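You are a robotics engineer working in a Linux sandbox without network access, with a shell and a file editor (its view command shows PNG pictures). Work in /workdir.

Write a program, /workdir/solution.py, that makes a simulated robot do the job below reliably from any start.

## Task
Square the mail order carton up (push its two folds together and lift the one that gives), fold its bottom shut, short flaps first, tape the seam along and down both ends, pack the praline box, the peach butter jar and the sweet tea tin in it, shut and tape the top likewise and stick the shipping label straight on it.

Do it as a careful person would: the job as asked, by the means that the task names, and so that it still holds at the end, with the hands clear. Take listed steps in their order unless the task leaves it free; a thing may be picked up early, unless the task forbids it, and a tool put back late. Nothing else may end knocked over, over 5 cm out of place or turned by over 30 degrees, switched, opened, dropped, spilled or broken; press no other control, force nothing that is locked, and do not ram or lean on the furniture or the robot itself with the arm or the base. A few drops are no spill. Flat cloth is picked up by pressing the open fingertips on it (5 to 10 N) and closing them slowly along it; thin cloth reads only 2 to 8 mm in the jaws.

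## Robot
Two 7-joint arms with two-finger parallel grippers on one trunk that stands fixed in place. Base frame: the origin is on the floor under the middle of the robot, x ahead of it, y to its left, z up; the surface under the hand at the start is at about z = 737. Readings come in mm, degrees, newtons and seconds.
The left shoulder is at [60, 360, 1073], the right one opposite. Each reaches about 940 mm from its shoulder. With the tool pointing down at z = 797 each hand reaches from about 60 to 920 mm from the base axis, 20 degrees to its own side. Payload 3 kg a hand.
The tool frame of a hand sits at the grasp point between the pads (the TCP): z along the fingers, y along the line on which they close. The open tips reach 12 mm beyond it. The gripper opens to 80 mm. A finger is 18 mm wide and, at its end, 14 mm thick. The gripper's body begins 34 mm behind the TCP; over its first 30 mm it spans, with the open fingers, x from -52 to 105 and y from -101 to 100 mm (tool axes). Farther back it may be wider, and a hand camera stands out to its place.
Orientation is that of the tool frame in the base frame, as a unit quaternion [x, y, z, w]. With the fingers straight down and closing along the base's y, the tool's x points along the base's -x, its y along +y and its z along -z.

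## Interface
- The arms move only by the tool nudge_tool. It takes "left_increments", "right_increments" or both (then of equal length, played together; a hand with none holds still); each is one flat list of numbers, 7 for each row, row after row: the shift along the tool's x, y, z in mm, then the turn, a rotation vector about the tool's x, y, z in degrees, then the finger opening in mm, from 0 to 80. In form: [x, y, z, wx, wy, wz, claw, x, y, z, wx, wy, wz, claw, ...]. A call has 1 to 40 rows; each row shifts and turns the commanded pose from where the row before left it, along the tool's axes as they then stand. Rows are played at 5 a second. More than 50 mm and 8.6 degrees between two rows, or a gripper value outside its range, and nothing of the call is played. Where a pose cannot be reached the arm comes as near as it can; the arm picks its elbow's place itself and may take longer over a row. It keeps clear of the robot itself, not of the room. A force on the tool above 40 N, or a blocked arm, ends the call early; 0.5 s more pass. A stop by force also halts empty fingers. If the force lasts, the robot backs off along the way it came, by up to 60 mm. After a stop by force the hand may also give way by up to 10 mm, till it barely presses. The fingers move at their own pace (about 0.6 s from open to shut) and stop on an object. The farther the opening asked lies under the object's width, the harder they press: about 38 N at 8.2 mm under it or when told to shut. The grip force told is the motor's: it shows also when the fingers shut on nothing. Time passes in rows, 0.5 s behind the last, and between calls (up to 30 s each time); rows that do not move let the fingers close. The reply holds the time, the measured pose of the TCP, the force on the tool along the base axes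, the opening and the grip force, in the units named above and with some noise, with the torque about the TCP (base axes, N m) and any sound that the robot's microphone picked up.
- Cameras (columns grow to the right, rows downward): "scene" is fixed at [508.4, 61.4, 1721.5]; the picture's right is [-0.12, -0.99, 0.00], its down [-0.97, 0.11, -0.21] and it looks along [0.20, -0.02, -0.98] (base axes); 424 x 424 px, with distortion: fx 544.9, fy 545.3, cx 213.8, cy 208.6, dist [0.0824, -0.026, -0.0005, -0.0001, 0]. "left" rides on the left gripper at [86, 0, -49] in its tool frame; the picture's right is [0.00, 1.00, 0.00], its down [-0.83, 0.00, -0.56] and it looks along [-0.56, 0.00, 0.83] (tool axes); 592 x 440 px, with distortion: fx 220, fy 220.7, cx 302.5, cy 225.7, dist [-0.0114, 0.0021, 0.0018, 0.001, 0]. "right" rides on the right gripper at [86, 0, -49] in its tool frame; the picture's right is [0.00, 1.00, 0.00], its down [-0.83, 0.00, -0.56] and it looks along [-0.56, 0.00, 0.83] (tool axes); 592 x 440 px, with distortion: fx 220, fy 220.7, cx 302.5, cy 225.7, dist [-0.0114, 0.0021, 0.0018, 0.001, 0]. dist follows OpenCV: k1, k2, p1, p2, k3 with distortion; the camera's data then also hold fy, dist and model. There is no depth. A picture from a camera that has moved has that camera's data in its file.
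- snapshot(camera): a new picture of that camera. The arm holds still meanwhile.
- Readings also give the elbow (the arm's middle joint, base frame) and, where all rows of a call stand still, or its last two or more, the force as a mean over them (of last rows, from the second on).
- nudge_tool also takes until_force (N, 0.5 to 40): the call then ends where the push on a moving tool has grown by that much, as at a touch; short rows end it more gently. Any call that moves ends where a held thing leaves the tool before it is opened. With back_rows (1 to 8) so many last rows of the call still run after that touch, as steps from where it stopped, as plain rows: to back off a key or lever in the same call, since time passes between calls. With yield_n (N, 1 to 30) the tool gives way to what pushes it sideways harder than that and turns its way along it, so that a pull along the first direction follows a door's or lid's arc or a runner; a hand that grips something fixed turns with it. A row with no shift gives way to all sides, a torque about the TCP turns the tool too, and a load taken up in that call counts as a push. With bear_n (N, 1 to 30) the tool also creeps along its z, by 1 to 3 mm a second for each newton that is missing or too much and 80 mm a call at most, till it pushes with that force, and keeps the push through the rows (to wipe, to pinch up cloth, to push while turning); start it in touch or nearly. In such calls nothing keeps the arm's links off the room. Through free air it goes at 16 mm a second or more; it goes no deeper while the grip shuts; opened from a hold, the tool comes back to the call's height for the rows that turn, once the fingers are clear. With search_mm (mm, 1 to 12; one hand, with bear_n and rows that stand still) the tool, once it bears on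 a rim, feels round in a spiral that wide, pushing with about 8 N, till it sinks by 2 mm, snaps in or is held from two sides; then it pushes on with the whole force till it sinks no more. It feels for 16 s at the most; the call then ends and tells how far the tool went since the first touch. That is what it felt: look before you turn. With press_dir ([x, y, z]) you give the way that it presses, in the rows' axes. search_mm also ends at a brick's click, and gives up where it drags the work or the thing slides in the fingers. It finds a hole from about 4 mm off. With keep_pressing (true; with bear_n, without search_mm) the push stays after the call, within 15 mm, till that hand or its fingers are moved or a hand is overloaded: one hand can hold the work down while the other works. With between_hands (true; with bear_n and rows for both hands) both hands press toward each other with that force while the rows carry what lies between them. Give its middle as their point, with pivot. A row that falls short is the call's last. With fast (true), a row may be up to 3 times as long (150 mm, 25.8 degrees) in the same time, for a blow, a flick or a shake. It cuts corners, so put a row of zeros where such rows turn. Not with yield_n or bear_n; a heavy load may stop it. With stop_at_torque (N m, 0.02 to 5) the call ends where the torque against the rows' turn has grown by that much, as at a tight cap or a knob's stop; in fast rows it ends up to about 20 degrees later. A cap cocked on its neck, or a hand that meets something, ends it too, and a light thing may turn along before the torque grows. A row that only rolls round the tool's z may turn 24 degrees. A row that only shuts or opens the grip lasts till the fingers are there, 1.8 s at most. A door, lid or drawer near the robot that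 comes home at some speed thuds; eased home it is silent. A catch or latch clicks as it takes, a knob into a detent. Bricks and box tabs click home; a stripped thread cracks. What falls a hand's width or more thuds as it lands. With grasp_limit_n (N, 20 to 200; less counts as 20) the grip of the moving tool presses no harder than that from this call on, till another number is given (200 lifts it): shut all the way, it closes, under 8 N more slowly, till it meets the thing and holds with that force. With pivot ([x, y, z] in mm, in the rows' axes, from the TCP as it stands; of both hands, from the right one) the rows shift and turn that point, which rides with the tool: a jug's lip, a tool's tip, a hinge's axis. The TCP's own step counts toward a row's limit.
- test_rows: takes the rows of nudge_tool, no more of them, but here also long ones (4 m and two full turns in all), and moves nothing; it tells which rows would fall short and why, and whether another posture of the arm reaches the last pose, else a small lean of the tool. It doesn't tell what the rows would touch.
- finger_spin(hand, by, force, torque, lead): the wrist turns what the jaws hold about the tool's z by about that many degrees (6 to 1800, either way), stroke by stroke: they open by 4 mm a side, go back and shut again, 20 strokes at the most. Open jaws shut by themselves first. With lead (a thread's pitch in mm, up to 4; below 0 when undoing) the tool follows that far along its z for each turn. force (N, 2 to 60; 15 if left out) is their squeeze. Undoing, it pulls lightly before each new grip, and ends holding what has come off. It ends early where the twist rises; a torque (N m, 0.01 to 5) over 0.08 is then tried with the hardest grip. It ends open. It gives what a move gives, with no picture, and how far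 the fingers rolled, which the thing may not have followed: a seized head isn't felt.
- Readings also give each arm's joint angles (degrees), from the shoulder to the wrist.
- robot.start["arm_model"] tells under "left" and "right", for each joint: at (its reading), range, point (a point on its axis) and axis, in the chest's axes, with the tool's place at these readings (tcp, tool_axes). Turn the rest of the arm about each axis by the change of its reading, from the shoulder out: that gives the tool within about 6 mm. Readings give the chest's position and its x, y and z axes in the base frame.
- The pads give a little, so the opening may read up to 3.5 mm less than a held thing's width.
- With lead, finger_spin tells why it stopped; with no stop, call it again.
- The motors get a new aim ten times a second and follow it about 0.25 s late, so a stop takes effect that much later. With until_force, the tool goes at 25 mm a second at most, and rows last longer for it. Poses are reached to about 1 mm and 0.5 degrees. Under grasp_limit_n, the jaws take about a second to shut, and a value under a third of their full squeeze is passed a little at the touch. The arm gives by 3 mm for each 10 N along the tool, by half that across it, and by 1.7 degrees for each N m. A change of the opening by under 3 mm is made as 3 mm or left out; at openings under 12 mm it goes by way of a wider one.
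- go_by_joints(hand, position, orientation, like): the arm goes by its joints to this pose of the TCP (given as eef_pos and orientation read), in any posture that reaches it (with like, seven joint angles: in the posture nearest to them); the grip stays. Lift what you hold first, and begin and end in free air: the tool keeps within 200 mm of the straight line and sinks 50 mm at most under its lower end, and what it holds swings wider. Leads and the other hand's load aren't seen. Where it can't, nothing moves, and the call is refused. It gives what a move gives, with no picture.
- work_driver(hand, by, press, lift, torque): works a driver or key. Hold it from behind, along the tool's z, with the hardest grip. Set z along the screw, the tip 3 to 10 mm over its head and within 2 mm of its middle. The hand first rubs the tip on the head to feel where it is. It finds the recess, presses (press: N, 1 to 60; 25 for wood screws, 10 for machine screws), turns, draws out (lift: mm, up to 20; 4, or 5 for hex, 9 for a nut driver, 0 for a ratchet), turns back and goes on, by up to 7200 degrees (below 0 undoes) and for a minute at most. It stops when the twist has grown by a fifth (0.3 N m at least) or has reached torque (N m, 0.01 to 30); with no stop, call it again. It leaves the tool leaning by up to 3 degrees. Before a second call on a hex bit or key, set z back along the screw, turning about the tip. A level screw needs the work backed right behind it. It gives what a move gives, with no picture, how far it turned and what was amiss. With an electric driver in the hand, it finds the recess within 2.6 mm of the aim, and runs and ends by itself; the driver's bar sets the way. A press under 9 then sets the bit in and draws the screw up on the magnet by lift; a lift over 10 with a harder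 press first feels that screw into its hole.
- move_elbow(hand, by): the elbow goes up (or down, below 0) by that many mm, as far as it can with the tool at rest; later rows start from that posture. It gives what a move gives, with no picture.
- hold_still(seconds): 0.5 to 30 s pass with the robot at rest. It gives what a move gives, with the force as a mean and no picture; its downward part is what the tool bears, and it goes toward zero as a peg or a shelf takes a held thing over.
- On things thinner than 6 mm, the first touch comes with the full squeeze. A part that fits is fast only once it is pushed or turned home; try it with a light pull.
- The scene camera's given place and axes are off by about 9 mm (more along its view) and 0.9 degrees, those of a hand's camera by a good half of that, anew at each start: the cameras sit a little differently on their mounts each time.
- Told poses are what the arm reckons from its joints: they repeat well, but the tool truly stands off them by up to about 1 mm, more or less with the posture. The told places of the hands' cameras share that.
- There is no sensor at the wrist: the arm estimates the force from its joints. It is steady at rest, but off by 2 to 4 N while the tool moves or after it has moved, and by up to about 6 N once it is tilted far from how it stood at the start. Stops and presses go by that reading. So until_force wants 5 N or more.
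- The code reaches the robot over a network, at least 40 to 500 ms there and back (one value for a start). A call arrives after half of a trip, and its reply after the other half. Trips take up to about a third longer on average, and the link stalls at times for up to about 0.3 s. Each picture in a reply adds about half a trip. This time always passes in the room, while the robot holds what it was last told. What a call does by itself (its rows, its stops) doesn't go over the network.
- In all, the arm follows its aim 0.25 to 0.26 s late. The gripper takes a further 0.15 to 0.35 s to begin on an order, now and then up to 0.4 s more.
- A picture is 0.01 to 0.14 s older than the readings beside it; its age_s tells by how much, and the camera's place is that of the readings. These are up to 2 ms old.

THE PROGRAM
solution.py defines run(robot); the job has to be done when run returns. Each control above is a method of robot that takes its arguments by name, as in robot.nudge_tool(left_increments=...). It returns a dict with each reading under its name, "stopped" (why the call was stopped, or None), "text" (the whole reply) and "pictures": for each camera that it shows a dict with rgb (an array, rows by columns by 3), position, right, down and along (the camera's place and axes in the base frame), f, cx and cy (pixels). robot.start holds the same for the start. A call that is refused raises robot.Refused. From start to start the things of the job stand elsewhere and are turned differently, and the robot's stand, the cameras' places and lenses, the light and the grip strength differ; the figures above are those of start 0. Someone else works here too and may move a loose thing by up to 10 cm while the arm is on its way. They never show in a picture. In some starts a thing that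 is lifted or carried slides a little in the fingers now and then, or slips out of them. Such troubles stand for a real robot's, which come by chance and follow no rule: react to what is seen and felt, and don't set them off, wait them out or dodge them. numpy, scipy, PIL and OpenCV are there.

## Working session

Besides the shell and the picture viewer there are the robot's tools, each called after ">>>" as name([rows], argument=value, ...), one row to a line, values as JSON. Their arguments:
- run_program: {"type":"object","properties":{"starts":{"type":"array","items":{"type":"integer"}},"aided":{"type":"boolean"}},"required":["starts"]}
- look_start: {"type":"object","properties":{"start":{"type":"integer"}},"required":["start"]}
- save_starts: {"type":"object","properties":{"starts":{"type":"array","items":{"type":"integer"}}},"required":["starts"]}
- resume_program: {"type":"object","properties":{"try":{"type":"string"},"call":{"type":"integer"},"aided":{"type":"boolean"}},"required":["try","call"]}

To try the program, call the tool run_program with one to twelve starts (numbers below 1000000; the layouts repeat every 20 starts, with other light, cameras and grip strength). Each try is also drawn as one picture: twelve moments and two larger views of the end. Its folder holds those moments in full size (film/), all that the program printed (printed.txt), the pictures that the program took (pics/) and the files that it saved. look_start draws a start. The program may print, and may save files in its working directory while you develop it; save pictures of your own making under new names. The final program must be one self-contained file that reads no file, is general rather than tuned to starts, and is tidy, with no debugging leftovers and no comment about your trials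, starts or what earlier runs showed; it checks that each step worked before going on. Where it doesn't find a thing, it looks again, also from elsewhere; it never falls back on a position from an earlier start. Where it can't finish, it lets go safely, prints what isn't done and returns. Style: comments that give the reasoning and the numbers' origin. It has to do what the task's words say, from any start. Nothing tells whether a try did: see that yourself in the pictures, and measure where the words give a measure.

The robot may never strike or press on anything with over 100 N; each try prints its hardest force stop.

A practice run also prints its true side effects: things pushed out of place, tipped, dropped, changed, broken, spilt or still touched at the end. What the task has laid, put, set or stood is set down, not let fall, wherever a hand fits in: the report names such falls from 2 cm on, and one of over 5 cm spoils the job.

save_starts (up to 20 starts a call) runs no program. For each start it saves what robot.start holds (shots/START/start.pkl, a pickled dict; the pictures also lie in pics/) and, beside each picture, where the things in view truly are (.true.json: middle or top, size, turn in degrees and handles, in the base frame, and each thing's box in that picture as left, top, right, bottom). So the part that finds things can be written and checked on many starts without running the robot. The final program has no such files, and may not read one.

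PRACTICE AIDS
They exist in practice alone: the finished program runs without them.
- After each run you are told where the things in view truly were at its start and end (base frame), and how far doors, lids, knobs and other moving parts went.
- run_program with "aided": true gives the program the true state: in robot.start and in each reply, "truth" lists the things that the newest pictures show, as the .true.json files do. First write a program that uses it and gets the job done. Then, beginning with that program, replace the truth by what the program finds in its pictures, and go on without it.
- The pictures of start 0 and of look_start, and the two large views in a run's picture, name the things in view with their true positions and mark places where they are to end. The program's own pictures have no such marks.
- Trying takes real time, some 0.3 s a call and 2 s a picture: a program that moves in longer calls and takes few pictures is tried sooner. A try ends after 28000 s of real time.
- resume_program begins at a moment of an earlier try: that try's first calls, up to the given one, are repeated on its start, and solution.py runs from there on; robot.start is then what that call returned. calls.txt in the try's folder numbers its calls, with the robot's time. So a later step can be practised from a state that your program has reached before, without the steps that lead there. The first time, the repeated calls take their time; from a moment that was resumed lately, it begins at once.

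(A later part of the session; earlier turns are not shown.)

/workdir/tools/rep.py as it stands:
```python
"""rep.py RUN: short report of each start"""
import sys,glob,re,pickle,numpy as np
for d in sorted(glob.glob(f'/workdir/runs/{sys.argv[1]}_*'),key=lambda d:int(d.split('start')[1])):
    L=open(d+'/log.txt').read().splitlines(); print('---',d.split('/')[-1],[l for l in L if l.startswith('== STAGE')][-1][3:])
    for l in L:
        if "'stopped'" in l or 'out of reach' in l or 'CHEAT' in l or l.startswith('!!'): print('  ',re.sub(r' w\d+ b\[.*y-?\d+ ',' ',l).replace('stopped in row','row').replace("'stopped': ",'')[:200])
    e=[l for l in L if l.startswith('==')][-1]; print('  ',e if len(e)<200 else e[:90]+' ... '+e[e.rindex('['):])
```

>>> run_program(starts=[60,61,62,66,67,70,71,73,78,79], aided=true)

```text
start 60: the program ran to its end; ended at 947 s after 472 calls; force stops 0; side effects: none; picture: runs/057_start60/film.png
truly, at the start (base frame, mm): praline box middle [664.0, 274.0, 752.0], turned -36.0 degrees; mail order carton inside top [691.0, 16.0, 805.0], turned -108.0 degrees; peach butter jar middle [596.0, -358.0, 765.0], turned -73.0 degrees; sweet tea tin middle [669.0, 162.0, 765.0], turned 84.0 degrees; shipping label middle [783.0, 249.0, 807.0], turned -105.0 degrees; mail order carton back bottom flap middle [609.0, -105.0, 743.0], turned to 0.0 degrees (shut 90.0, open 0.0); mail order carton back wall middle [691.0, -131.0, 743.0], turned to 178.0 degrees (shut 90.0, open 0.0); mail order carton back top flap middle [774.0, -157.0, 743.0], turned to 0.0 degrees (shut 90.0, open 0.0); red tape gun middle [757.0, -391.0, 761.0], turned 30.0 degrees; mail order carton front bottom flap middle [651.0, 28.0, 734.0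], turned to 0.0 degrees (shut 90.0, open 0.0); mail order carton left bottom flap middle [664.0, 56.0, 740.0], turned to 0.0 degrees (shut 90.0, open 0.0); mail order carton left wall middle [743.0, 31.0, 740.0], turned to 2.0 degrees (shut 90.0, open 0.0); mail order carton front top flap middle [816.0, -24.0, 734.0], turned to 0.0 degrees (shut 90.0, open 0.0); mail order carton left top flap middle [821.0, 6.0, 740.0], turned to 0.0 degrees (shut 90.0, open 0.0); label feeder middle [813.0, 241.0, 769.0], turned -105.0 degrees
truly, at the end (base frame, mm): mail order carton middle [649.0, -84.0, 784.0], turned 175.0 degrees; shipping label middle [646.0, -43.0, 837.0], turned -95.0 degrees; mail order carton front top flap middle [652.0, -49.0, 835.0], turned to 90.2 degrees (shut 90.0, open 0.0); mail order carton back top flap middle [657.0, 24.0, 835.0], turned to 90.3 degrees (shut 90.0, open 0.0); mail order carton right top flap middle [588.0, -7.0, 831.0], turned to 89.9 degrees (shut 90.0, open 0.0); mail order carton back wall middle [660.0, 59.0, 784.0], turned to 90.1 degrees (shut 90.0, open 0.0); mail order carton left top flap middle [720.0, -18.0, 831.0], turned to 89.9 degrees (shut 90.0, open 0.0); mail order carton right wall middle [553.0, -4.0, 784.0], turned to 89.9 degrees (shut 90.0, open 0.0); mail order carton left wall middle [756.0, -21.0, 784.0], turned to 89.9 degrees (shut 90.0, open 0.0); label feeder middle [813.0, 241.0, 769.0], turned -105.0 degrees; red tape gun middle [764.0, -389.0, 761.0], turned 30.0 degrees
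truly, parts that move: mail order carton back bottom flap turns from 90 (shut) to 0 (open) degrees: 0 at the start, -2.4 to 90.3 on the way, 90 at the end; mail order carton back wall turns from 90 (shut) to 0 (open) degrees: 178 at the start, 45 to 178 on the way, 90.1 at the end; mail order carton back top flap turns from 90 (shut) to 0 (open) degrees: 0 at the start, -115.1 to 90.5 on the way, 90.3 at the end; mail order carton front bottom flap turns from 90 (shut) to 0 (open) degrees: 0 at the start, -1.5 to 90.3 on the way, 90 at the end; mail order carton left bottom flap turns from 90 (shut) to 0 (open) degrees: 0 at the start, 0 to 100.7 on the way, 89.7 at the end; mail order carton left wall turns from 90 (shut) to 0 (open) degrees: 2 at the start, 2 to 135 on the way, 89.9 at the end; mail order carton front top flap turns from 90 (shut) to 0 (open) degrees: 0 at the start, -116.3 to 90.3 on the way, 90.2 at the end; mail order carton left top flap turns from 90 (shut) to 0 (open) degrees: 0 at the start, -7.9 to 99.5 on the way, 89.9 at the end

start 61: the program ran to its end; ended at 1025 s after 484 calls; force stops 0; side effects: none; picture: runs/057_start61/film.png
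truly, at the start (base frame, mm): mail order carton middle [709.0, -55.0, 744.0], turned -94.0 degrees; praline box middle [729.0, 164.0, 762.0], turned -61.0 degrees; mail order carton inside top [665.0, -52.0, 816.0], turned -94.0 degrees; peach butter jar middle [605.0, -369.0, 775.0], turned -84.0 degrees; sweet tea tin middle [617.0, 191.0, 776.0], turned -99.0 degrees; shipping label middle [832.0, 143.0, 817.0], turned -94.0 degrees; mail order carton back bottom flap middle [615.0, -189.0, 753.0], turned to 0.0 degrees (shut 90.0, open 0.0); mail order carton back wall middle [701.0, -195.0, 753.0], turned to 178.0 degrees (shut 90.0, open 0.0); red tape gun middle [739.0, -444.0, 771.0], turned 6.0 degrees; mail order carton back top flap middle [787.0, -200.0, 753.0], turned to 0.0 degrees (shut 90.0, open 0.0); mail order carton front bottom flap middle [623.0, -50.0, 744.0], turned to 0.0 degrees (shut 90.0, open 0.0); mail order carton left bottom flap middle [629.0, -20.0, 750.0], turned to 0.0 degrees (shut 90.0, open 0.0); mail order carton left wall middle [711.0, -25.0, 750.0], turned to 2.0 degrees (shut 90.0, open 0.0); mail order carton front top flap middle [796.0, -61.0, 744.0], turned to 0.0 degrees (shut 90.0, open 0.0); mail order carton left top flap middle [794.0, -30.0, 750.0], turned to 0.0 degrees (shut 90.0, open 0.0)
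truly, at the end (base frame, mm): mail order carton middle [640.0, -120.0, 795.0], turned 173.0 degrees; shipping label middle [637.0, -79.0, 847.0], turned -96.0 degrees; mail order carton front top flap middle [644.0, -84.0, 845.0], turned to 90.2 degrees (shut 90.0, open 0.0); mail order carton back top flap middle [653.0, -13.0, 845.0], turned to 90.3 degrees (shut 90.0, open 0.0); mail order carton right top flap middle [583.0, -41.0, 841.0], turned to 89.9 degrees (shut 90.0, open 0.0); mail order carton back wall middle [657.0, 23.0, 795.0], turned to 90.1 degrees (shut 90.0, open 0.0); mail order carton left top flap middle [714.0, -56.0, 841.0], turned to 89.9 degrees (shut 90.0, open 0.0); mail order carton right wall middle [547.0, -37.0, 795.0], turned to 89.9 degrees (shut 90.0, open 0.0); mail order carton left wall middle [750.0, -60.0, 795.0], turned to 89.9 degrees (shut 90.0, open 0.0); label feeder middle [863.0, 141.0, 780.0], turned -94.0 degrees; red tape gun middle [744.0, -442.0, 771.0], turned 9.0 degrees
truly, parts that move: mail order carton back bottom flap turns from 90 (shut) to 0 (open) degrees: 0 at the start, -1.5 to 90.4 on the way, 90 at the end; mail order carton back wall turns from 90 (shut) to 0 (open) degrees: 178 at the start, 46.5 to 178 on the way, 90.1 at the end; mail order carton back top flap turns from 90 (shut) to 0 (open) degrees: 0 at the start, -116.2 to 90.6 on the way, 90.3 at the end; mail order carton front bottom flap turns from 90 (shut) to 0 (open) degrees: 0 at the start, -1.5 to 90.3 on the way, 90 at the end; mail order carton left bottom flap turns from 90 (shut) to 0 (open) degrees: 0 at the start, 0 to 101.8 on the way, 89.7 at the end; mail order carton left wall turns from 90 (shut) to 0 (open) degrees: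 2 at the start, 2 to 133.5 on the way, 89.9 at the end; mail order carton front top flap turns from 90 (shut) to 0 (open) degrees: 0 at the start, -117 to 90.3 on the way, 90.2 at the end; mail order carton left top flap turns from 90 (shut) to 0 (open) degrees: 0 at the start, -8.9 to 101.6 on the way, 89.9 at the end

start 62: the program ran to its end; ended at 1061 s after 505 calls; force stops 1, the hardest at 43 N; side effects: mo carton on the floor; mo jar on the floor; mo tea on the floor; mo label is still touched; picture: runs/057_start62/film.png
truly, at the start (base frame, mm): mail order carton middle [701.0, 49.0, 735.0], turned -100.0 degrees; praline box middle [691.0, 300.0, 753.0], turned -85.0 degrees; mail order carton inside top [657.0, 57.0, 806.0], turned -100.0 degrees; peach butter jar middle [626.0, -241.0, 766.0], turned -58.0 degrees; sweet tea tin middle [908.0, 158.0, 766.0], turned -66.0 degrees; shipping label middle [835.0, 303.0, 808.0], turned -77.0 degrees; mail order carton back bottom flap middle [591.0, -73.0, 744.0], turned to 0.0 degrees (shut 90.0, open 0.0); mail order carton back wall middle [676.0, -88.0, 744.0], turned to 178.0 degrees (shut 90.0, open 0.0); mail order carton left bottom flap middle [625.0, 94.0, 741.0], turned to 0.0 degrees (shut 90.0, open 0.0); mail order carton back top flap middle [760.0, -104.0, 744.0], turned to 0.0 degrees (shut 90.0, open 0.0); mail order carton front bottom flap middle [616.0, 65.0, 735.0], turned to 0.0 degrees (shut 90.0, open 0.0); mail order carton left wall middle [706.0, 79.0, 741.0], turned to 2.0 degrees (shut 90.0, open 0.0); label feeder middle [865.0, 310.0, 770.0], turned -77.0 degrees; mail order carton left top flap middle [787.0, 64.0, 741.0], turned to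 0.0 degrees (shut 90.0, open 0.0); mail order carton front top flap middle [786.0, 34.0, 735.0], turned to 0.0 degrees (shut 90.0, open 0.0); red tape gun middle [851.0, -313.0, 762.0], turned -7.0 degrees
truly, at the end (base frame, mm): mail order carton middle [444.0, 9.0, 96.0], turned 87.0 degrees; shipping label middle [499.0, 35.0, 977.0], turned 35.0 degrees
truly, parts that move: mail order carton back bottom flap turns from 90 (shut) to 0 (open) degrees: 0 at the start, -1.5 to 90.3 on the way, 90 at the end; mail order carton back wall turns from 90 (shut) to 0 (open) degrees: 178 at the start, 45.5 to 178 on the way, 90.3 at the end; mail order carton left bottom flap turns from 90 (shut) to 0 (open) degrees: 0 at the start, 0 to 101.5 on the way, 89.7 at the end; mail order carton back top flap turns from 90 (shut) to 0 (open) degrees: 0 at the start, -115.7 to 90.5 on the way, 72.5 at the end; mail order carton front bottom flap turns from 90 (shut) to 0 (open) degrees: 0 at the start, -1.5 to 90.3 on the way, 90 at the end; mail order carton left wall turns from 90 (shut) to 0 (open) degrees: 2 at the start, 2 to 134.5 on the way, 89.7 at the end; mail order carton left top flap turns from 90 (shut) to 0 (open) degrees: 0 at the start, -9.3 to 99.9 on the way, 89.4 at the end; mail order carton front top flap turns from 90 (shut) to 0 (open) degrees: 0 at the start, -115.3 to 90.3 on the way, 85.7 at the end

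start 66: the program ran to its end; ended at 943 s after 491 calls; force stops 1, the hardest at 40 N; side effects: mo jar on the floor; mo tea on the floor; mo label is still touched; picture: runs/057_start66/film.png
truly, at the start (base frame, mm): mail order carton middle [690.0, -88.0, 739.0], turned -108.0 degrees; praline box middle [727.0, 209.0, 757.0], turned -144.0 degrees; mail order carton inside top [647.0, -74.0, 811.0], turned -108.0 degrees; peach butter jar middle [555.0, -423.0, 771.0], turned -94.0 degrees; sweet tea tin middle [622.0, 118.0, 771.0], turned -64.0 degrees; shipping label middle [834.0, 131.0, 813.0], turned -92.0 degrees; mail order carton back bottom flap middle [564.0, -194.0, 748.0], turned to 0.0 degrees (shut 90.0, open 0.0); mail order carton back wall middle [646.0, -221.0, 748.0], turned to 178.0 degrees (shut 90.0, open 0.0); mail order carton left bottom flap middle [621.0, -34.0, 746.0], turned to 0.0 degrees (shut 90.0, open 0.0); label feeder middle [865.0, 130.0, 775.0], turned -92.0 degrees; mail order carton front bottom flap middle [608.0, -61.0, 739.0], turned to 0.0 degrees (shut 90.0, open 0.0); mail order carton left wall middle [699.0, -59.0, 746.0], turned to 2.0 degrees (shut 90.0, open 0.0); mail order carton back top flap middle [728.0, -248.0, 748.0], turned to 0.0 degrees (shut 90.0, open 0.0); mail order carton left top flap middle [777.0, -85.0, 746.0], turned to 0.0 degrees (shut 90.0, open 0.0); mail order carton front top flap middle [772.0, -115.0, 739.0], turned to 0.0 degrees (shut 90.0, open 0.0)
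truly, at the end (base frame, mm): mail order carton middle [467.0, -82.0, 101.0], turned 116.0 degrees; shipping label middle [493.0, -28.0, 993.0], turned -36.0 degrees
truly, parts that move: mail order carton back bottom flap turns from 90 (shut) to 0 (open) degrees: 0 at the start, -1.5 to 90.3 on the way, 90 at the end; mail order carton back wall turns from 90 (shut) to 0 (open) degrees: 178 at the start, 46.4 to 178 on the way, 90.2 at the end; mail order carton left bottom flap turns from 90 (shut) to 0 (open) degrees: 0 at the start, 0 to 100.5 on the way, 89.7 at the end; mail order carton front bottom flap turns from 90 (shut) to 0 (open) degrees: 0 at the start, -0.8 to 90.3 on the way, 90 at the end; mail order carton left wall turns from 90 (shut) to 0 (open) degrees: 2 at the start, 2 to 133.6 on the way, 89.8 at the end; mail order carton back top flap turns from 90 (shut) to 0 (open) degrees: 0 at the start, -115.6 to 90.5 on the way, 72.7 at the end; mail order carton left top flap turns from 90 (shut) to 0 (open) degrees: 0 at the start, -8.7 to 99.4 on the way, 89.4 at the end; mail order carton front top flap turns from 90 (shut) to 0 (open) degrees: 0 at the start, -115.9 to 90.3 on the way, 85.9 at the end

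start 67: the program ran to its end; ended at 468 s after 233 calls; force stops 0; side effects: mo carton back bottom is still touched; mo carton front bottom is still touched; mo gun is still touched; picture: runs/057_start67/film.png
truly, at the start (base frame, mm): mail order carton middle [677.0, 137.0, 741.0], turned -83.0 degrees; praline box middle [666.0, 416.0, 759.0], turned 90.0 degrees; mail order carton inside top [633.0, 132.0, 812.0], turned -83.0 degrees; peach butter jar middle [632.0, -191.0, 772.0], turned -73.0 degrees; sweet tea tin middle [574.0, 354.0, 772.0], turned 162.0 degrees; shipping label middle [762.0, 354.0, 814.0], turned -83.0 degrees; mail order carton left bottom flap middle [592.0, 157.0, 747.0], turned to 0.0 degrees (shut 90.0, open 0.0); mail order carton front bottom flap middle [592.0, 127.0, 741.0], turned to 0.0 degrees (shut 90.0, open 0.0); mail order carton left wall middle [674.0, 167.0, 747.0], turned to 2.0 degrees (shut 90.0, open 0.0); mail order carton back bottom flap middle [609.0, -12.0, 749.0], turned to 0.0 degrees (shut 90.0, open 0.0); label feeder middle [793.0, 358.0, 776.0], turned -83.0 degrees; mail order carton left top flap middle [756.0, 177.0, 747.0], turned to 0.0 degrees (shut 90.0, open 0.0); mail order carton back wall middle [694.0, -2.0, 749.0], turned to 178.0 degrees (shut 90.0, open 0.0)
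truly, at the end (base frame, mm): mail order carton middle [643.0, 25.0, 860.0], turned 8.0 degrees; praline box middle [632.0, 523.0, 759.0], turned 89.0 degrees; mail order carton inside top [634.0, 96.0, 905.0], turned 8.0 degrees; sweet tea tin middle [550.0, 453.0, 772.0], turned 159.0 degrees; shipping label middle [762.0, 354.0, 814.0], turned -83.0 degrees; mail order carton left bottom flap middle [568.0, 88.0, 907.0], turned to 90.0 degrees (shut 90.0, open 0.0); red tape gun middle [796.0, 126.0, 1084.0], turned 0.0 degrees; mail order carton left wall middle [533.0, 83.0, 860.0], turned to 89.9 degrees (shut 90.0, open 0.0); mail order carton front bottom flap middle [639.0, 61.0, 911.0], turned to 90.3 degrees (shut 90.0, open 0.0); mail order carton back bottom flap middle [629.0, 132.0, 911.0], turned to 90.3 degrees (shut 90.0, open 0.0); mail order carton back wall middle [624.0, 168.0, 860.0], turned to 90.1 degrees (shut 90.0, open 0.0); mail order carton right bottom flap middle [699.0, 105.0, 907.0], turned to 90.0 degrees (shut 90.0, open 0.0); mail order carton left top flap middle [533.0, 83.0, 778.0], turned to 0.3 degrees (shut 90.0, open 0.0); mail order carton right wall middle [735.0, 110.0, 860.0], turned to 89.9 degrees (shut 90.0, open 0.0); mail order carton right top flap middle [735.0, 110.0, 778.0], turned to -0.0 degrees (shut 90.0, open 0.0); carton leaflet middle [1042.0, 111.0, 871.0], turned -83.0 degrees
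truly, parts that move: mail order carton left bottom flap turns from 90 (shut) to 0 (open) degrees: 0 at the start, 0 to 101.1 on the way, 90 at the end; mail order carton front bottom flap turns from 90 (shut) to 0 (open) degrees: 0 at the start, -0.9 to 90.3 on the way, 90.3 at the end; mail order carton left wall turns from 90 (shut) to 0 (open) degrees: 2 at the start, 2 to 135 on the way, 89.9 at the end; mail order carton back bottom flap turns from 90 (shut) to 0 (open) degrees: 0 at the start, -1.7 to 90.3 on the way, 90.3 at the end; mail order carton left top flap turns from 90 (shut) to 0 (open) degrees: 0 at the start, 0 to 0.3 on the way, 0.3 at the end; mail order carton back wall turns from 90 (shut) to 0 (open) degrees: 178 at the start, 45 to 178 on the way, 90.1 at the end; mail order carton front top flap turns from 90 (shut) to 0 (open) degrees: 0 at the start, -0.3 to 2.6 on the way, 1.2 at the end; mail order carton back top flap turns from 90 (shut) to 0 (open) degrees: 0 at the start, -0.1 to 2 on the way, 1 at the end

start 70: the program ran to its end; ended at 733 s after 369 calls; force stops 0; side effects: mo carton left top is still touched; picture: runs/057_start70/film.png
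truly, at the start (base frame, mm): mail order carton middle [674.0, -92.0, 750.0], turned -72.0 degrees; praline box middle [744.0, 168.0, 768.0], turned 96.0 degrees; mail order carton inside top [632.0, -106.0, 821.0], turned -72.0 degrees; peach butter jar middle [615.0, -374.0, 781.0], turned -83.0 degrees; sweet tea tin middle [658.0, 138.0, 781.0], turned -104.0 degrees; shipping label middle [845.0, 151.0, 823.0], turned -103.0 degrees; mail order carton back bottom flap middle [636.0, -252.0, 758.0], turned to 0.0 degrees (shut 90.0, open 0.0); mail order carton front bottom flap middle [592.0, -119.0, 750.0], turned to 0.0 degrees (shut 90.0, open 0.0); mail order carton left bottom flap middle [586.0, -89.0, 756.0], turned to 0.0 degrees (shut 90.0, open 0.0); mail order carton back wall middle [718.0, -225.0, 758.0], turned to 178.0 degrees (shut 90.0, open 0.0); label feeder middle [875.0, 144.0, 785.0], turned -103.0 degrees; mail order carton left wall middle [665.0, -63.0, 756.0], turned to 2.0 degrees (shut 90.0, open 0.0); mail order carton left top flap middle [743.0, -38.0, 756.0], turned to 0.0 degrees (shut 90.0, open 0.0); red tape gun middle [699.0, -491.0, 777.0], turned 6.0 degrees; mail order carton back top flap middle [800.0, -198.0, 758.0], turned to 0.0 degrees (shut 90.0, open 0.0); mail order carton front top flap middle [756.0, -65.0, 750.0], turned to 0.0 degrees (shut 90.0, open 0.0)
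truly, at the end (base frame, mm): mail order carton middle [613.0, -134.0, 800.0], turned 170.0 degrees; praline box middle [660.0, -68.0, 775.0], turned -10.0 degrees; mail order carton inside top [626.0, -63.0, 756.0], turned 170.0 degrees; peach butter jar middle [558.0, -87.0, 788.0], turned 89.0 degrees; sweet tea tin middle [579.0, -20.0, 788.0], turned -100.0 degrees; shipping label middle [845.0, 151.0, 823.0], turned -103.0 degrees; mail order carton left top flap middle [693.0, -75.0, 861.0], turned to 67.5 degrees (shut 90.0, open 0.0); mail order carton front top flap middle [608.0, -166.0, 865.0], turned to -66.1 degrees (shut 90.0, open 0.0); mail order carton left wall middle [726.0, -81.0, 800.0], turned to 89.7 degrees (shut 90.0, open 0.0); mail order carton right top flap middle [555.0, -50.0, 865.0], turned to 59.0 degrees (shut 90.0, open 0.0); mail order carton back top flap middle [643.0, 40.0, 865.0], turned to -66.1 degrees (shut 90.0, open 0.0); mail order carton back wall middle [638.0, 8.0, 800.0], turned to 90.3 degrees (shut 90.0, open 0.0); mail order carton left bottom flap middle [691.0, -75.0, 753.0], turned to 89.7 degrees (shut 90.0, open 0.0); mail order carton front bottom flap middle [619.0, -99.0, 750.0], turned to 90.0 degrees (shut 90.0, open 0.0); mail order carton back bottom flap middle [631.0, -27.0, 750.0], turned to 90.0 degrees (shut 90.0, open 0.0); mail order carton right wall middle [525.0, -45.0, 800.0], turned to 89.7 degrees (shut 90.0, open 0.0)
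truly, parts that move: mail order carton back bottom flap turns from 90 (shut) to 0 (open) degrees: 0 at the start, -1.8 to 90.3 on the way, 90 at the end; mail order carton front bottom flap turns from 90 (shut) to 0 (open) degrees: 0 at the start, -1.5 to 90.3 on the way, 90 at the end; mail order carton left bottom flap turns from 90 (shut) to 0 (open) degrees: 0 at the start, 0 to 100.7 on the way, 89.7 at the end; mail order carton back wall turns from 90 (shut) to 0 (open) degrees: 178 at the start, 46.1 to 178 on the way, 90.3 at the end; mail order carton left wall turns from 90 (shut) to 0 (open) degrees: 2 at the start, 2 to 133.9 on the way, 89.7 at the end; mail order carton left top flap turns from 90 (shut) to 0 (open) degrees: 0 at the start, -9.3 to 67.6 on the way, 67.5 at the end; mail order carton back top flap turns from 90 (shut) to 0 (open) degrees: 0 at the start, -115.8 to 2.1 on the way, -66.1 at the end; mail order carton front top flap turns from 90 (shut) to 0 (open) degrees: 0 at the start, -115.9 to 1.8 on the way, -66.1 at the end

start 71: the program ran to its end; ended at 928 s after 488 calls; force stops 0; side effects: none; picture: runs/057_start71/film.png
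truly, at the start (base frame, mm): mail order carton middle [681.0, 27.0, 738.0], turned -93.0 degrees; praline box middle [756.0, 266.0, 756.0], turned 66.0 degrees; mail order carton inside top [636.0, 30.0, 809.0], turned -93.0 degrees; peach butter jar middle [665.0, -250.0, 769.0], turned -52.0 degrees; sweet tea tin middle [643.0, 231.0, 769.0], turned 11.0 degrees; shipping label middle [870.0, 201.0, 811.0], turned -121.0 degrees; mail order carton back bottom flap middle [586.0, -107.0, 747.0], turned to 0.0 degrees (shut 90.0, open 0.0); mail order carton back wall middle [673.0, -112.0, 747.0], turned to 178.0 degrees (shut 90.0, open 0.0); mail order carton back top flap middle [759.0, -117.0, 747.0], turned to 0.0 degrees (shut 90.0, open 0.0); mail order carton front bottom flap middle [595.0, 32.0, 738.0], turned to 0.0 degrees (shut 90.0, open 0.0); mail order carton left bottom flap middle [600.0, 62.0, 744.0], turned to 0.0 degrees (shut 90.0, open 0.0); mail order carton left wall middle [683.0, 57.0, 744.0], turned to 2.0 degrees (shut 90.0, open 0.0); mail order carton front top flap middle [767.0, 22.0, 738.0], turned to 0.0 degrees (shut 90.0, open 0.0); red tape gun middle [760.0, -377.0, 765.0], turned 7.0 degrees; mail order carton left top flap middle [765.0, 52.0, 744.0], turned to 0.0 degrees (shut 90.0, open 0.0); label feeder middle [897.0, 185.0, 773.0], turned -121.0 degrees
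truly, at the end (base frame, mm): mail order carton middle [673.0, -76.0, 788.0], turned 175.0 degrees; shipping label middle [673.0, -35.0, 841.0], turned -96.0 degrees; mail order carton front top flap middle [676.0, -40.0, 839.0], turned to 90.3 degrees (shut 90.0, open 0.0); mail order carton back top flap middle [682.0, 32.0, 839.0], turned to 90.3 degrees (shut 90.0, open 0.0); mail order carton right top flap middle [613.0, 2.0, 835.0], turned to 89.9 degrees (shut 90.0, open 0.0); mail order carton back wall middle [685.0, 68.0, 788.0], turned to 90.1 degrees (shut 90.0, open 0.0); mail order carton left top flap middle [745.0, -9.0, 835.0], turned to 89.9 degrees (shut 90.0, open 0.0); mail order carton right wall middle [577.0, 5.0, 788.0], turned to 89.9 degrees (shut 90.0, open 0.0); mail order carton left wall middle [780.0, -12.0, 788.0], turned to 89.9 degrees (shut 90.0, open 0.0); mail order carton back bottom flap middle [682.0, 32.0, 738.0], turned to 90.0 degrees (shut 90.0, open 0.0); label feeder middle [897.0, 185.0, 773.0], turned -121.0 degrees; red tape gun middle [764.0, -373.0, 765.0], turned 9.0 degrees
truly, parts that move: mail order carton back bottom flap turns from 90 (shut) to 0 (open) degrees: 0 at the start, -1.5 to 90.3 on the way, 90 at the end; mail order carton back wall turns from 90 (shut) to 0 (open) degrees: 178 at the start, 46.1 to 178 on the way, 90.1 at the end; mail order carton back top flap turns from 90 (shut) to 0 (open) degrees: 0 at the start, -111.9 to 90.3 on the way, 90.3 at the end; mail order carton front bottom flap turns from 90 (shut) to 0 (open) degrees: 0 at the start, -0.3 to 90.3 on the way, 90 at the end; mail order carton left bottom flap turns from 90 (shut) to 0 (open) degrees: 0 at the start, 0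 to 99 on the way, 89.7 at the end; mail order carton left wall turns from 90 (shut) to 0 (open) degrees: 2 at the start, 2 to 133.9 on the way, 89.9 at the end; mail order carton front top flap turns from 90 (shut) to 0 (open) degrees: 0 at the start, -113.3 to 90.3 on the way, 90.3 at the end; mail order carton left top flap turns from 90 (shut) to 0 (open) degrees: 0 at the start, -9.7 to 97.9 on the way, 89.9 at the end

start 73: the program ran to its end; ended at 700 s after 364 calls; force stops 0; side effects: mo carton left top is still touched; picture: runs/057_start73/film.png
truly, at the start (base frame, mm): mail order carton middle [726.0, 58.0, 742.0], turned -94.0 degrees; praline box middle [707.0, 234.0, 761.0], turned 137.0 degrees; mail order carton inside top [681.0, 61.0, 814.0], turned -94.0 degrees; peach butter jar middle [619.0, -255.0, 774.0], turned -84.0 degrees; sweet tea tin middle [667.0, 349.0, 774.0], turned -101.0 degrees; shipping label middle [850.0, 255.0, 816.0], turned -94.0 degrees; mail order carton back bottom flap middle [630.0, -76.0, 751.0], turned to 0.0 degrees (shut 90.0, open 0.0); mail order carton back wall middle [716.0, -82.0, 751.0], turned to 178.0 degrees (shut 90.0, open 0.0); mail order carton front bottom flap middle [640.0, 64.0, 742.0], turned to 0.0 degrees (shut 90.0, open 0.0); mail order carton left bottom flap middle [646.0, 94.0, 749.0], turned to 0.0 degrees (shut 90.0, open 0.0); mail order carton back top flap middle [802.0, -88.0, 751.0], turned to 0.0 degrees (shut 90.0, open 0.0); red tape gun middle [753.0, -331.0, 770.0], turned 6.0 degrees
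truly, at the end (base frame, mm): mail order carton middle [659.0, -41.0, 793.0], turned 173.0 degrees; praline box middle [704.0, 25.0, 768.0], turned 173.0 degrees; mail order carton inside top [667.0, 30.0, 748.0], turned 173.0 degrees; peach butter jar middle [604.0, 2.0, 781.0], turned -34.0 degrees; sweet tea tin middle [619.0, 70.0, 781.0], turned -97.0 degrees; shipping label middle [850.0, 255.0, 816.0], turned -94.0 degrees; mail order carton left top flap middle [742.0, 22.0, 864.0], turned to 47.9 degrees (shut 90.0, open 0.0); mail order carton back top flap middle [680.0, 134.0, 858.0], turned to -65.7 degrees (shut 90.0, open 0.0); mail order carton left wall middle [769.0, 19.0, 793.0], turned to 89.9 degrees (shut 90.0, open 0.0); mail order carton right top flap middle [597.0, 39.0, 858.0], turned to 59.1 degrees (shut 90.0, open 0.0); mail order carton front top flap middle [655.0, -73.0, 858.0], turned to -65.5 degrees (shut 90.0, open 0.0); mail order carton back wall middle [676.0, 102.0, 793.0], turned to 90.1 degrees (shut 90.0, open 0.0); mail order carton left bottom flap middle [733.0, 23.0, 746.0], turned to 89.7 degrees (shut 90.0, open 0.0); mail order carton back bottom flap middle [672.0, 66.0, 742.0], turned to 90.0 degrees (shut 90.0, open 0.0); mail order carton front bottom flap middle [663.0, -6.0, 742.0], turned to 90.0 degrees (shut 90.0, open 0.0); mail order carton right wall middle [566.0, 42.0, 793.0], turned to 89.9 degrees (shut 90.0, open 0.0)
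truly, parts that move: mail order carton back bottom flap turns from 90 (shut) to 0 (open) degrees: 0 at the start, -2.3 to 90.3 on the way, 90 at the end; mail order carton back wall turns from 90 (shut) to 0 (open) degrees: 178 at the start, 45 to 178 on the way, 90.1 at the end; mail order carton front bottom flap turns from 90 (shut) to 0 (open) degrees: 0 at the start, -0.7 to 90.3 on the way, 90 at the end; mail order carton left bottom flap turns from 90 (shut) to 0 (open) degrees: 0 at the start, 0 to 99.3 on the way, 89.7 at the end; mail order carton back top flap turns from 90 (shut) to 0 (open) degrees: 0 at the start, -115.6 to 1.8 on the way, -65.7 at the end; mail order carton left wall turns from 90 (shut) to 0 (open) degrees: 2 at the start, 2 to 135 on the way, 89.9 at the end; mail order carton left top flap turns from 90 (shut) to 0 (open) degrees: 0 at the start, -8.8 to 47.9 on the way, 47.9 at the end; mail order carton front top flap turns from 90 (shut) to 0 (open) degrees: 0 at the start, -115.2 to 2.1 on the way, -65.5 at the end

start 78: the program ran to its end; ended at 815 s after 405 calls; force stops 0; side effects: mo carton left top is still touched; picture: runs/057_start78/film.png
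truly, at the start (base frame, mm): mail order carton middle [724.0, -72.0, 751.0], turned -82.0 degrees; praline box middle [696.0, 199.0, 769.0], turned 112.0 degrees; mail order carton inside top [680.0, -78.0, 822.0], turned -82.0 degrees; peach butter jar middle [605.0, -316.0, 782.0], turned -113.0 degrees; sweet tea tin middle [866.0, 63.0, 782.0], turned 40.0 degrees; shipping label middle [833.0, 190.0, 824.0], turned -104.0 degrees; mail order carton back bottom flap middle [659.0, -223.0, 759.0], turned to 0.0 degrees (shut 90.0, open 0.0); mail order carton back wall middle [744.0, -210.0, 759.0], turned to 178.0 degrees (shut 90.0, open 0.0); mail order carton front bottom flap middle [638.0, -84.0, 751.0], turned to 0.0 degrees (shut 90.0, open 0.0); red tape gun middle [710.0, -413.0, 778.0], turned -6.0 degrees; mail order carton left bottom flap middle [638.0, -54.0, 757.0], turned to 0.0 degrees (shut 90.0, open 0.0); mail order carton left wall middle [719.0, -42.0, 757.0], turned to 2.0 degrees (shut 90.0, open 0.0); mail order carton back top flap middle [830.0, -197.0, 759.0], turned to 0.0 degrees (shut 90.0, open 0.0); mail order carton front top flap middle [809.0, -59.0, 751.0], turned to 0.0 degrees (shut 90.0, open 0.0); mail order carton left top flap middle [801.0, -30.0, 757.0], turned to 0.0 degrees (shut 90.0, open 0.0); label feeder middle [863.0, 183.0, 786.0], turned -104.0 degrees
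truly, at the end (base frame, mm): mail order carton middle [609.0, -100.0, 801.0], turned 173.0 degrees; praline box middle [652.0, -35.0, 776.0], turned -8.0 degrees; mail order carton inside top [618.0, -29.0, 757.0], turned 173.0 degrees; peach butter jar middle [558.0, -55.0, 789.0], turned 56.0 degrees; sweet tea tin middle [570.0, 11.0, 790.0], turned 82.0 degrees; shipping label middle [833.0, 190.0, 824.0], turned -104.0 degrees; mail order carton left top flap middle [686.0, -38.0, 863.0], turned to 66.0 degrees (shut 90.0, open 0.0); mail order carton front top flap middle [604.0, -132.0, 867.0], turned to -64.4 degrees (shut 90.0, open 0.0); mail order carton left wall middle [719.0, -42.0, 801.0], turned to 89.9 degrees (shut 90.0, open 0.0); mail order carton right top flap middle [547.0, -20.0, 867.0], turned to 57.7 degrees (shut 90.0, open 0.0); mail order carton back top flap middle [631.0, 75.0, 867.0], turned to -65.4 degrees (shut 90.0, open 0.0); mail order carton back wall middle [627.0, 42.0, 801.0], turned to 90.1 degrees (shut 90.0, open 0.0); mail order carton left bottom flap middle [683.0, -38.0, 754.0], turned to 89.7 degrees (shut 90.0, open 0.0); mail order carton front bottom flap middle [613.0, -65.0, 751.0], turned to 90.0 degrees (shut 90.0, open 0.0); mail order carton back bottom flap middle [623.0, 7.0, 751.0], turned to 90.0 degrees (shut 90.0, open 0.0); mail order carton right wall middle [517.0, -16.0, 801.0], turned to 89.9 degrees (shut 90.0, open 0.0)
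truly, parts that move: mail order carton back bottom flap turns from 90 (shut) to 0 (open) degrees: 0 at the start, -2.3 to 90.3 on the way, 90 at the end; mail order carton back wall turns from 90 (shut) to 0 (open) degrees: 178 at the start, 45 to 178 on the way, 90.1 at the end; mail order carton front bottom flap turns from 90 (shut) to 0 (open) degrees: 0 at the start, -1.5 to 90.2 on the way, 90 at the end; mail order carton left bottom flap turns from 90 (shut) to 0 (open) degrees: 0 at the start, 0 to 100.1 on the way, 89.7 at the end; mail order carton left wall turns from 90 (shut) to 0 (open) degrees: 2 at the start, 2 to 135 on the way, 89.9 at the end; mail order carton back top flap turns from 90 (shut) to 0 (open) degrees: 0 at the start, -114.8 to 7.9 on the way, -65.4 at the end; mail order carton front top flap turns from 90 (shut) to 0 (open) degrees: 0 at the start, -113 to 1.5 on the way, -64.4 at the end; mail order carton left top flap turns from 90 (shut) to 0 (open) degrees: 0 at the start, -7.7 to 66 on the way, 66 at the end

start 79: the program ran to its end; ended at 719 s after 390 calls; force stops 0; side effects: mo carton left top is still touched; picture: runs/057_start79/film.png
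truly, at the start (base frame, mm): mail order carton middle [694.0, -4.0, 746.0], turned -70.0 degrees; praline box middle [634.0, 291.0, 764.0], turned -114.0 degrees; mail order carton inside top [652.0, -19.0, 817.0], turned -70.0 degrees; peach butter jar middle [717.0, -314.0, 777.0], turned -81.0 degrees; sweet tea tin middle [651.0, 164.0, 777.0], turned 82.0 degrees; shipping label middle [827.0, 167.0, 819.0], turned -93.0 degrees; mail order carton back bottom flap middle [659.0, -165.0, 755.0], turned to 0.0 degrees (shut 90.0, open 0.0); mail order carton right bottom flap middle [673.0, -192.0, 748.0], turned to -0.0 degrees (shut 90.0, open 0.0); mail order carton front bottom flap middle [612.0, -33.0, 746.0], turned to 0.0 degrees (shut 90.0, open 0.0); mail order carton left bottom flap middle [606.0, -3.0, 752.0], turned to 0.0 degrees (shut 90.0, open 0.0); mail order carton back wall middle [741.0, -136.0, 755.0], turned to 178.0 degrees (shut 90.0, open 0.0); mail order carton left wall middle [683.0, 25.0, 752.0], turned to 2.0 degrees (shut 90.0, open 0.0); mail order carton back top flap middle [822.0, -106.0, 755.0], turned to 0.0 degrees (shut 90.0, open 0.0); label feeder middle [858.0, 165.0, 781.0], turned -93.0 degrees
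truly, at the end (base frame, mm): mail order carton middle [661.0, -95.0, 796.0], turned -177.0 degrees; praline box middle [691.0, -21.0, 771.0], turned -177.0 degrees; mail order carton inside top [658.0, -24.0, 752.0], turned -177.0 degrees; peach butter jar middle [603.0, -59.0, 784.0], turned 113.0 degrees; sweet tea tin middle [600.0, 8.0, 785.0], turned 93.0 degrees; shipping label middle [827.0, 167.0, 819.0], turned -93.0 degrees; mail order carton left top flap middle [728.0, -20.0, 861.0], turned to 59.7 degrees (shut 90.0, open 0.0); mail order carton front top flap middle [663.0, -128.0, 861.0], turned to -66.6 degrees (shut 90.0, open 0.0); mail order carton left wall middle [759.0, -18.0, 796.0], turned to 89.8 degrees (shut 90.0, open 0.0); mail order carton right top flap middle [587.0, -27.0, 861.0], turned to 60.5 degrees (shut 90.0, open 0.0); mail order carton back top flap middle [652.0, 81.0, 862.0], turned to -65.7 degrees (shut 90.0, open 0.0); mail order carton back wall middle [654.0, 48.0, 796.0], turned to 90.2 degrees (shut 90.0, open 0.0); mail order carton left bottom flap middle [724.0, -20.0, 749.0], turned to 89.7 degrees (shut 90.0, open 0.0); mail order carton front bottom flap middle [659.0, -60.0, 746.0], turned to 90.0 degrees (shut 90.0, open 0.0); mail order carton back bottom flap middle [655.0, 12.0, 746.0], turned to 90.0 degrees (shut 90.0, open 0.0); mail order carton right wall middle [556.0, -29.0, 796.0], turned to 89.8 degrees (shut 90.0, open 0.0)
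truly, parts that move: mail order carton back bottom flap turns from 90 (shut) to 0 (open) degrees: 0 at the start, -1.5 to 90.3 on the way, 90 at the end; mail order carton right bottom flap turns from 90 (shut) to 0 (open) degrees: -0 at the start, -0 to 101.4 on the way, 89.7 at the end; mail order carton front bottom flap turns from 90 (shut) to 0 (open) degrees: 0 at the start, -1.4 to 90.3 on the way, 90 at the end; mail order carton left bottom flap turns from 90 (shut) to 0 (open) degrees: 0 at the start, 0 to 101.6 on the way, 89.7 at the end; mail order carton back wall turns from 90 (shut) to 0 (open) degrees: 178 at the start, 45 to 178 on the way, 90.2 at the end; mail order carton left wall turns from 90 (shut) to 0 (open) degrees: 2 at the start, 2 to 135 on the way, 89.8 at the end; mail order carton back top flap turns from 90 (shut) to 0 (open) degrees: 0 at the start, -115.6 to 2.3 on the way, -65.7 at the end; mail order carton left top flap turns from 90 (shut) to 0 (open) degrees: 0 at the start, -8 to 59.7 on the way, 59.7 at the end
```

```bash
cd /workdir; sed -i "s/l.startswith('!!')/(l.startswith('!!') and not re.search('shipping label|fold_top|crease|hold_shut|stick_label|put_down',l)) or 'SLIP' in l/" tools/rep.py; python tools/rep.py 057 | sed -E 's/ w[0-9?]+ b\[[^]]*\]//' | cut -c1-190
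```

```text
--- 057_start60 STAGE 12 stick_label call 447
   == DONE
--- 057_start61 STAGE 12 stick_label call 460
   !! 324 pack_good:1489 peach butter jar in hand [1.0, 1.3, 5.8] tilt 6
   #327 put_down:1005 nu t690 l[0,0,0]F[1,0,-2]w80 r[0,1,5]F[2,0,1]w43 {'row 8 (right hand): the force on the tool changed by as much as was asked; the commanded pose now l'}
   !! 441 lay_tape:1431 praline box moved [4.0, -2.0, 0.0] tilt 0
   !! 445 lay_tape:1431 red tape gun in hand [-3.3, -1.9, -1.5] tilt 89
   == DONE
--- 057_start62 STAGE 12 stick_label call 475
   #190 take:994 nu t416 l[-1,-1,10]F[0,0,6]w52 r[-1,0,38]F[0,-1,-1]w45 {'row 4 (right hand): the force on the tool changed by as much as was asked; the commanded pose now l'}
   !! 190 take:994 red tape gun moved [5.0, 1.0, 0.0] tilt 0
   !! 202 take:994 red tape gun moved [6.0, -1.0, 0.0] tilt 0
   !! 420 take:994 red tape gun moved [6.0, -1.0, 0.0] tilt 0
   !! 425 lay_tape:1404 red tape gun in hand [-0.6, 0.3, -4.3] tilt 83
   !! 440 lay_tape:1414 red tape gun in hand [2.1, 13.5, 0.4] tilt 82
   !! 441 lay_tape:1417 praline box moved [-237.0, 106.0, -686.0] tilt 14
   !! 441 lay_tape:1417 peach butter jar moved [-142.0, 112.0, -751.0] tilt 90
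   !! 441 lay_tape:1417 sweet tea tin moved [-159.0, 95.0, -752.0] tilt 89
   !! 441 lay_tape:1417 red tape gun in hand [-14.4, -14.3, 3.0] tilt 86
   #503 see_box:903 nu t1060 l[3,13,-3]F[1,1,1]w80 r[3,-13,-2]F[-1,-1,0]w80 t[? ? ? ?] in[492,79,98] y87 {'row 6 (right hand): the force on the tool passed its limit at 43 N (the readings a
   == FAILED Trouble('stopped in row 6 (right hand): the force on the tool passed its limit a ... ['stick_label:1539', 'see_box:903', 'look:308', 'move:255']
--- 057_start66 STAGE 12 stick_label call 463
   !! 428 lay_tape:1414 red tape gun in hand [2.0, 14.4, -1.5] tilt 84
   !! 429 lay_tape:1417 praline box moved [-202.0, 15.0, -684.0] tilt 89
   !! 429 lay_tape:1417 peach butter jar moved [-101.0, 69.0, -751.0] tilt 91
   !! 429 lay_tape:1417 sweet tea tin moved [-146.0, 57.0, -752.0] tilt 89
   !! 429 lay_tape:1417 red tape gun in hand [-13.4, -13.9, 2.5] tilt 87
   #489 see_box:903 nu t943 l[13,10,0]F[-1,-3,-4]w80 r[14,-11,0]F[0,-1,-1]w79 t[? ? ? ?] in[476,2,102] y116 {'row 6 (right hand): the force on the tool passed its limit at 40 N (the reading
   == FAILED Trouble('stopped in row 6 (right hand): the force on the tool passed its limit a ... ['stick_label:1539', 'see_box:903', 'look:308', 'move:255']
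--- 057_start67 STAGE 6 tape call 184
   !! 26 take:988 sweet tea tin moved [-28.0, 91.0, 0.0] tilt 0
   #199 take:994 nu t413 l[-1,-1,10]F[0,1,7]w52 r[-1,-1,39]F[-1,0,0]w44 {'row 3 (right hand): the force on the tool changed by as much as was asked; the commanded pose now l'}
   #211 take:994 nu t431 l[1,0,2]F[0,0,6]w52 r[-1,-1,38]F[0,0,-1]w44 {'row 3 (right hand): the force on the tool changed by as much as was asked; the commanded pose now l'}
   !! 211 take:994 red tape gun moved [4.0, 2.0, 0.0] tilt 0
   #231 lay_tape:1406 nu t467 l[1,-1,7]F[0,0,23]w52 r[-6,-1,75]F[-3,-1,-2]w22 {'right hand out of reach, app': 'row 4 (row 4: the arm is stretched; short by 8.0 mm and 0.0 degrees)'}
   == FAILED Trouble('the right hand cannot get there') ['tape:1380', 'lay_tape:1406', 'move:258']
--- 057_start70 STAGE 10 fold_top call 347
   #367 crease_short_flap:1215 nu t733 l[0,0,0]F[1,1,2]w80 r[4,0,39]F[3,0,2]w0 {'row 22 (right hand): the held thing left the tool; the commanded pose is now the measured one'}
   == FAILED Trouble('stopped in row 22 (right hand): the held thing left the tool; the commanded pose is now the measured one') ['fold_top:1335', 'crease_short_flap:1215', 'move:255']
--- 057_start71 STAGE 12 stick_label call 462
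   #32 put_down:1005 nu t51 l[0,0,0]F[0,0,1]w51 r[0,0,0]F[-1,0,0]w80 {'row 4 (left hand): the force on the tool changed by as much as was asked; the commanded pose now li'}
   == DONE
--- 057_start73 STAGE 10 fold_top call 342
   !! 289 take:988 peach butter jar moved [19.0, -83.0, 0.0] tilt 0
   !! 290 take:989 peach butter jar moved [1.0, -6.0, 0.0] tilt 0
   #362 crease_short_flap:1215 nu t700 l[17,-2,59]F[0,0,3]w0 r[0,0,0]F[-1,0,0]w80 {'row 17 (left hand): the held thing left the tool; the commanded pose is now the measured one'}
   == FAILED Trouble('stopped in row 17 (left hand): the held thing left the tool; the commanded pose is now the measured one') ['fold_top:1335', 'crease_short_flap:1215', 'move:255']
--- 057_start78 STAGE 10 fold_top call 383
   #51 put_down:1005 nu t94 l[1,-1,0]F[-2,0,-2]w80 r[1,1,1]F[1,1,-1]w43 {'row 4 (right hand): the force on the tool changed by as much as was asked; the commanded pose now l'}
   #194 tape:1379 nu t407 l[0,-1,10]F[1,0,5]w52 r[65,-102,-165]F[1,0,-1]w0 {'row 4 (right hand): the held thing left the tool; the commanded pose is now the measured one'}
   == SLIP ['tape:1379', 'move:248', 'call:218']
   #374 put_down:1005 nu t762 l[-1,0,-1]F[0,-1,1]w51 r[0,0,0]F[0,0,-1]w80 {'row 8 (left hand): the force on the tool changed by as much as was asked; the commanded pose now li'}
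   #403 crease_short_flap:1215 nu t815 l[0,0,0]F[1,0,-1]w80 r[3,0,39]F[1,0,0]w0 {'row 22 (right hand): the held thing left the tool; the commanded pose is now the measured one'}
   == FAILED Trouble('stopped in row 22 (right hand): the held thing left the tool; the commanded pose is now the measured one') ['fold_top:1335', 'crease_short_flap:1215', 'move:255']
--- 057_start79 STAGE 10 fold_top call 368
   !! 44 take:988 peach butter jar moved [-11.0, -82.0, 0.0] tilt 0
   #219 put_down:1005 nu t438 l[-1,0,-1]F[0,-2,0]w80 r[1,1,1]F[1,-1,-2]w22 {'row 6 (right hand): the force on the tool changed by as much as was asked; the commanded pose now l'}
   #337 pack_good:1489 nu t635 l[123,234,-81]F[0,-2,0]w45 r[0,0,0]F[-1,0,2]w79 {'row 7 (left hand): the held thing left the tool; the commanded pose is now the measured one'}
   == SLIP ['pack:1501', 'pack_good:1489', 'move:248', 'call:218']
   #388 crease_short_flap:1215 nu t719 l[0,0,0]F[0,-1,0]w80 r[8,1,48]F[-1,0,3]w0 {'row 20 (right hand): the held thing left the tool; the commanded pose is now the measured one'}
   == FAILED Trouble('stopped in row 20 (right hand): the held thing left the tool; the commanded pose is now the measured one') ['fold_top:1335', 'crease_short_flap:1215', 'move:255']
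```

```bash
cd /workdir && f(){ sed -n "/^#$2 /,/^#$3 /p" runs/057_start$1/log.txt | grep -v " ho t" | sed -E 's/ w[0-9?]+ b\[[^]]*\]//; s/ nu / /' | cut -c1-150; }; f 66 404 429; echo; sed -n 1406,1418p solution.py | cut -c1-150; grep -c . runs/057_start60/log.txt; for s in 60 61 62 71; do grep "lay_tape:1411" runs/057_start$s/log.txt | grep -n "rip" | sed -E 's/ w[0-9?]+ b\[.*//' | cut -c1-110; done
```

```text
  FIT Carton [77] [615.4, -71.9, 737.8] 1.6 s0.49 c91 [100, 91, 75, 86] err[0.3, -2.1] -0.6 t[89 89 86 73] in[616, -74, 745] y-179 0.2s
#406 take:986 t772 l[-1,1,8]F[-8,6,18]w52 r[1,0,-1]F[0,-1,0]w44 t[89 89 86 73] in[616,-74,745] y-179 
#407 take:988 t774 l[-1,1,8]F[-9,6,19]w52 r[0,0,-1]F[0,-1,0]w44 t[89 89 86 73] in[616,-74,745] y-179 
  FIT gun [78] [776.6, -469.4, 737.8] -2.8 s0.81 err[0.4, -0.6] -0.2 tilt0 0.8s
#410 take:988 t778 l[-1,1,8]F[-8,5,18]w52 r[0,-1,0]F[0,-2,-1]w44 t[89 89 86 73] in[616,-74,745] y-179 
  FIT gun [79] [777.3, -469.3, 737.8] -2.9 s0.72 err[-0.2, -0.7] -0.1 tilt0 0.8s
#413 take:994 t783 l[0,1,8]F[-8,4,18]w52 r[0,0,0]F[-1,0,2]w44 t[89 89 86 73] in[616,-74,745] y-179 
#414 take:994 t784 l[0,1,8]F[-9,6,19]w52 r[0,0,0]F[0,0,3]w22 t[89 89 86 73] in[616,-74,745] y-179 
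#415 tape:1377 t786 l[0,1,8]F[-9,6,19]w52 r[1,0,-1]F[0,-1,-4]w22 t[89 89 86 73] in[616,-74,745] y-179 
#416 tape:1379 t790 l[0,1,8]F[-8,5,18]w52 r[0,-1,-1]F[-1,-1,-4]w22 t[89 89 86 73] in[616,-74,745] y-179 
#417 lay_tape:1403 t795 l[0,1,8]F[-9,5,19]w52 r[0,-1,0]F[0,-4,-1]w22 t[89 89 86 73] in[616,-74,745] y-179 
#421 lay_tape:1406 t799 l[0,1,8]F[-9,5,19]w52 r[1,-1,0]F[0,-2,-2]w22 t[89 89 86 73] in[616,-74,745] y-179 
#422 lay_tape:1408 t800 l[0,1,8]F[-9,6,19]w52 r[0,-1,0]F[1,-2,-2]w22 t[89 89 86 73] in[616,-74,745] y-179 
#423 lay_tape:1408 t801 l[0,1,8]F[-9,6,18]w52 r[0,-1,0]F[-1,-2,-4]w22 t[89 89 86 73] in[616,-74,745] y-179 
#424 lay_tape:1408 t802 l[0,1,8]F[-9,5,19]w52 r[0,-1,1]F[2,-2,-1]w22 t[89 89 86 73] in[616,-74,745] y-179 
#425 lay_tape:1408 t803 l[0,1,8]F[-8,5,19]w52 r[1,0,0]F[4,-2,-3]w22 t[89 89 86 73] in[616,-74,745] y-179 {'heard': 'rip'}
#426 lay_tape:1412 t807 l[0,0,8]F[-8,6,19]w52 r[2,-1,1]F[4,-2,-2]w22 t[89 89 86 73] in[616,-74,745] y-179 {'heard': 'rip, rip'}
#427 lay_tape:1413 t812 l[0,0,8]F[-8,5,18]w52 r[2,-1,3]F[5,-2,1]w22 t[89 89 86 73] in[616,-74,745] y-179 
#428 lay_tape:1414 t816 l[-2,-1,8]F[-9,4,18]w52 r[4,0,5]F[13,2,8]w31 t[89 89 86 73] in[615,-76,745] y-179 
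!! 428 lay_tape:1414 red tape gun in hand [2.0, 14.4, -1.5] tilt 84
#429 lay_tape:1417 t822 l[-1,0,0]F[0,0,-2]w80 r[0,-1,0]F[0,-1,-2]w22 t[? ? ? ?] in[476,2,102] y116 {'heard': 'snap, thud, thud, thud'}

        self.move({RIGHT: [gun(end + 26, 26, 86), gun(end + 24, -50, 86)]}, 10)
        for gap in range(14, -4, -2):
            self.move({RIGHT: gun(end + gap, -50, 86)}, 3)
            if "rip" in self.arms.heard:
                break
        far = end + gap
        self.move({RIGHT: [gun(far - d, z, dip) for z, d, dip in ((-48, 2.5, 86), (-40, 4, 85), (-5, 8, 81))]}, 3)
        self.move({RIGHT: [gun(far + 6, -2, 86), gun(far + 8, 6, 88), gun(end + 8, 14, 90), gun(end - 6, 14, 94), gun(end - 6, 9, 94)]}, 3)
        self.move({RIGHT: gun(17, 8, 94)}, 5)
        beside = tip_at(box(-20, 58, box.top), leaning(box, LEFT, 35), 80, 1)
        held = self.arms.aim[LEFT]
        self.move({LEFT: [held.raised(40), held.moved(70 * UP + 120 * box.ey),
                          Pose(box(-70, 130, box.top + 70), axes(-UP + 0.4 * box.ex - 0.5 * box.ey, box.ey), 80),
455
```

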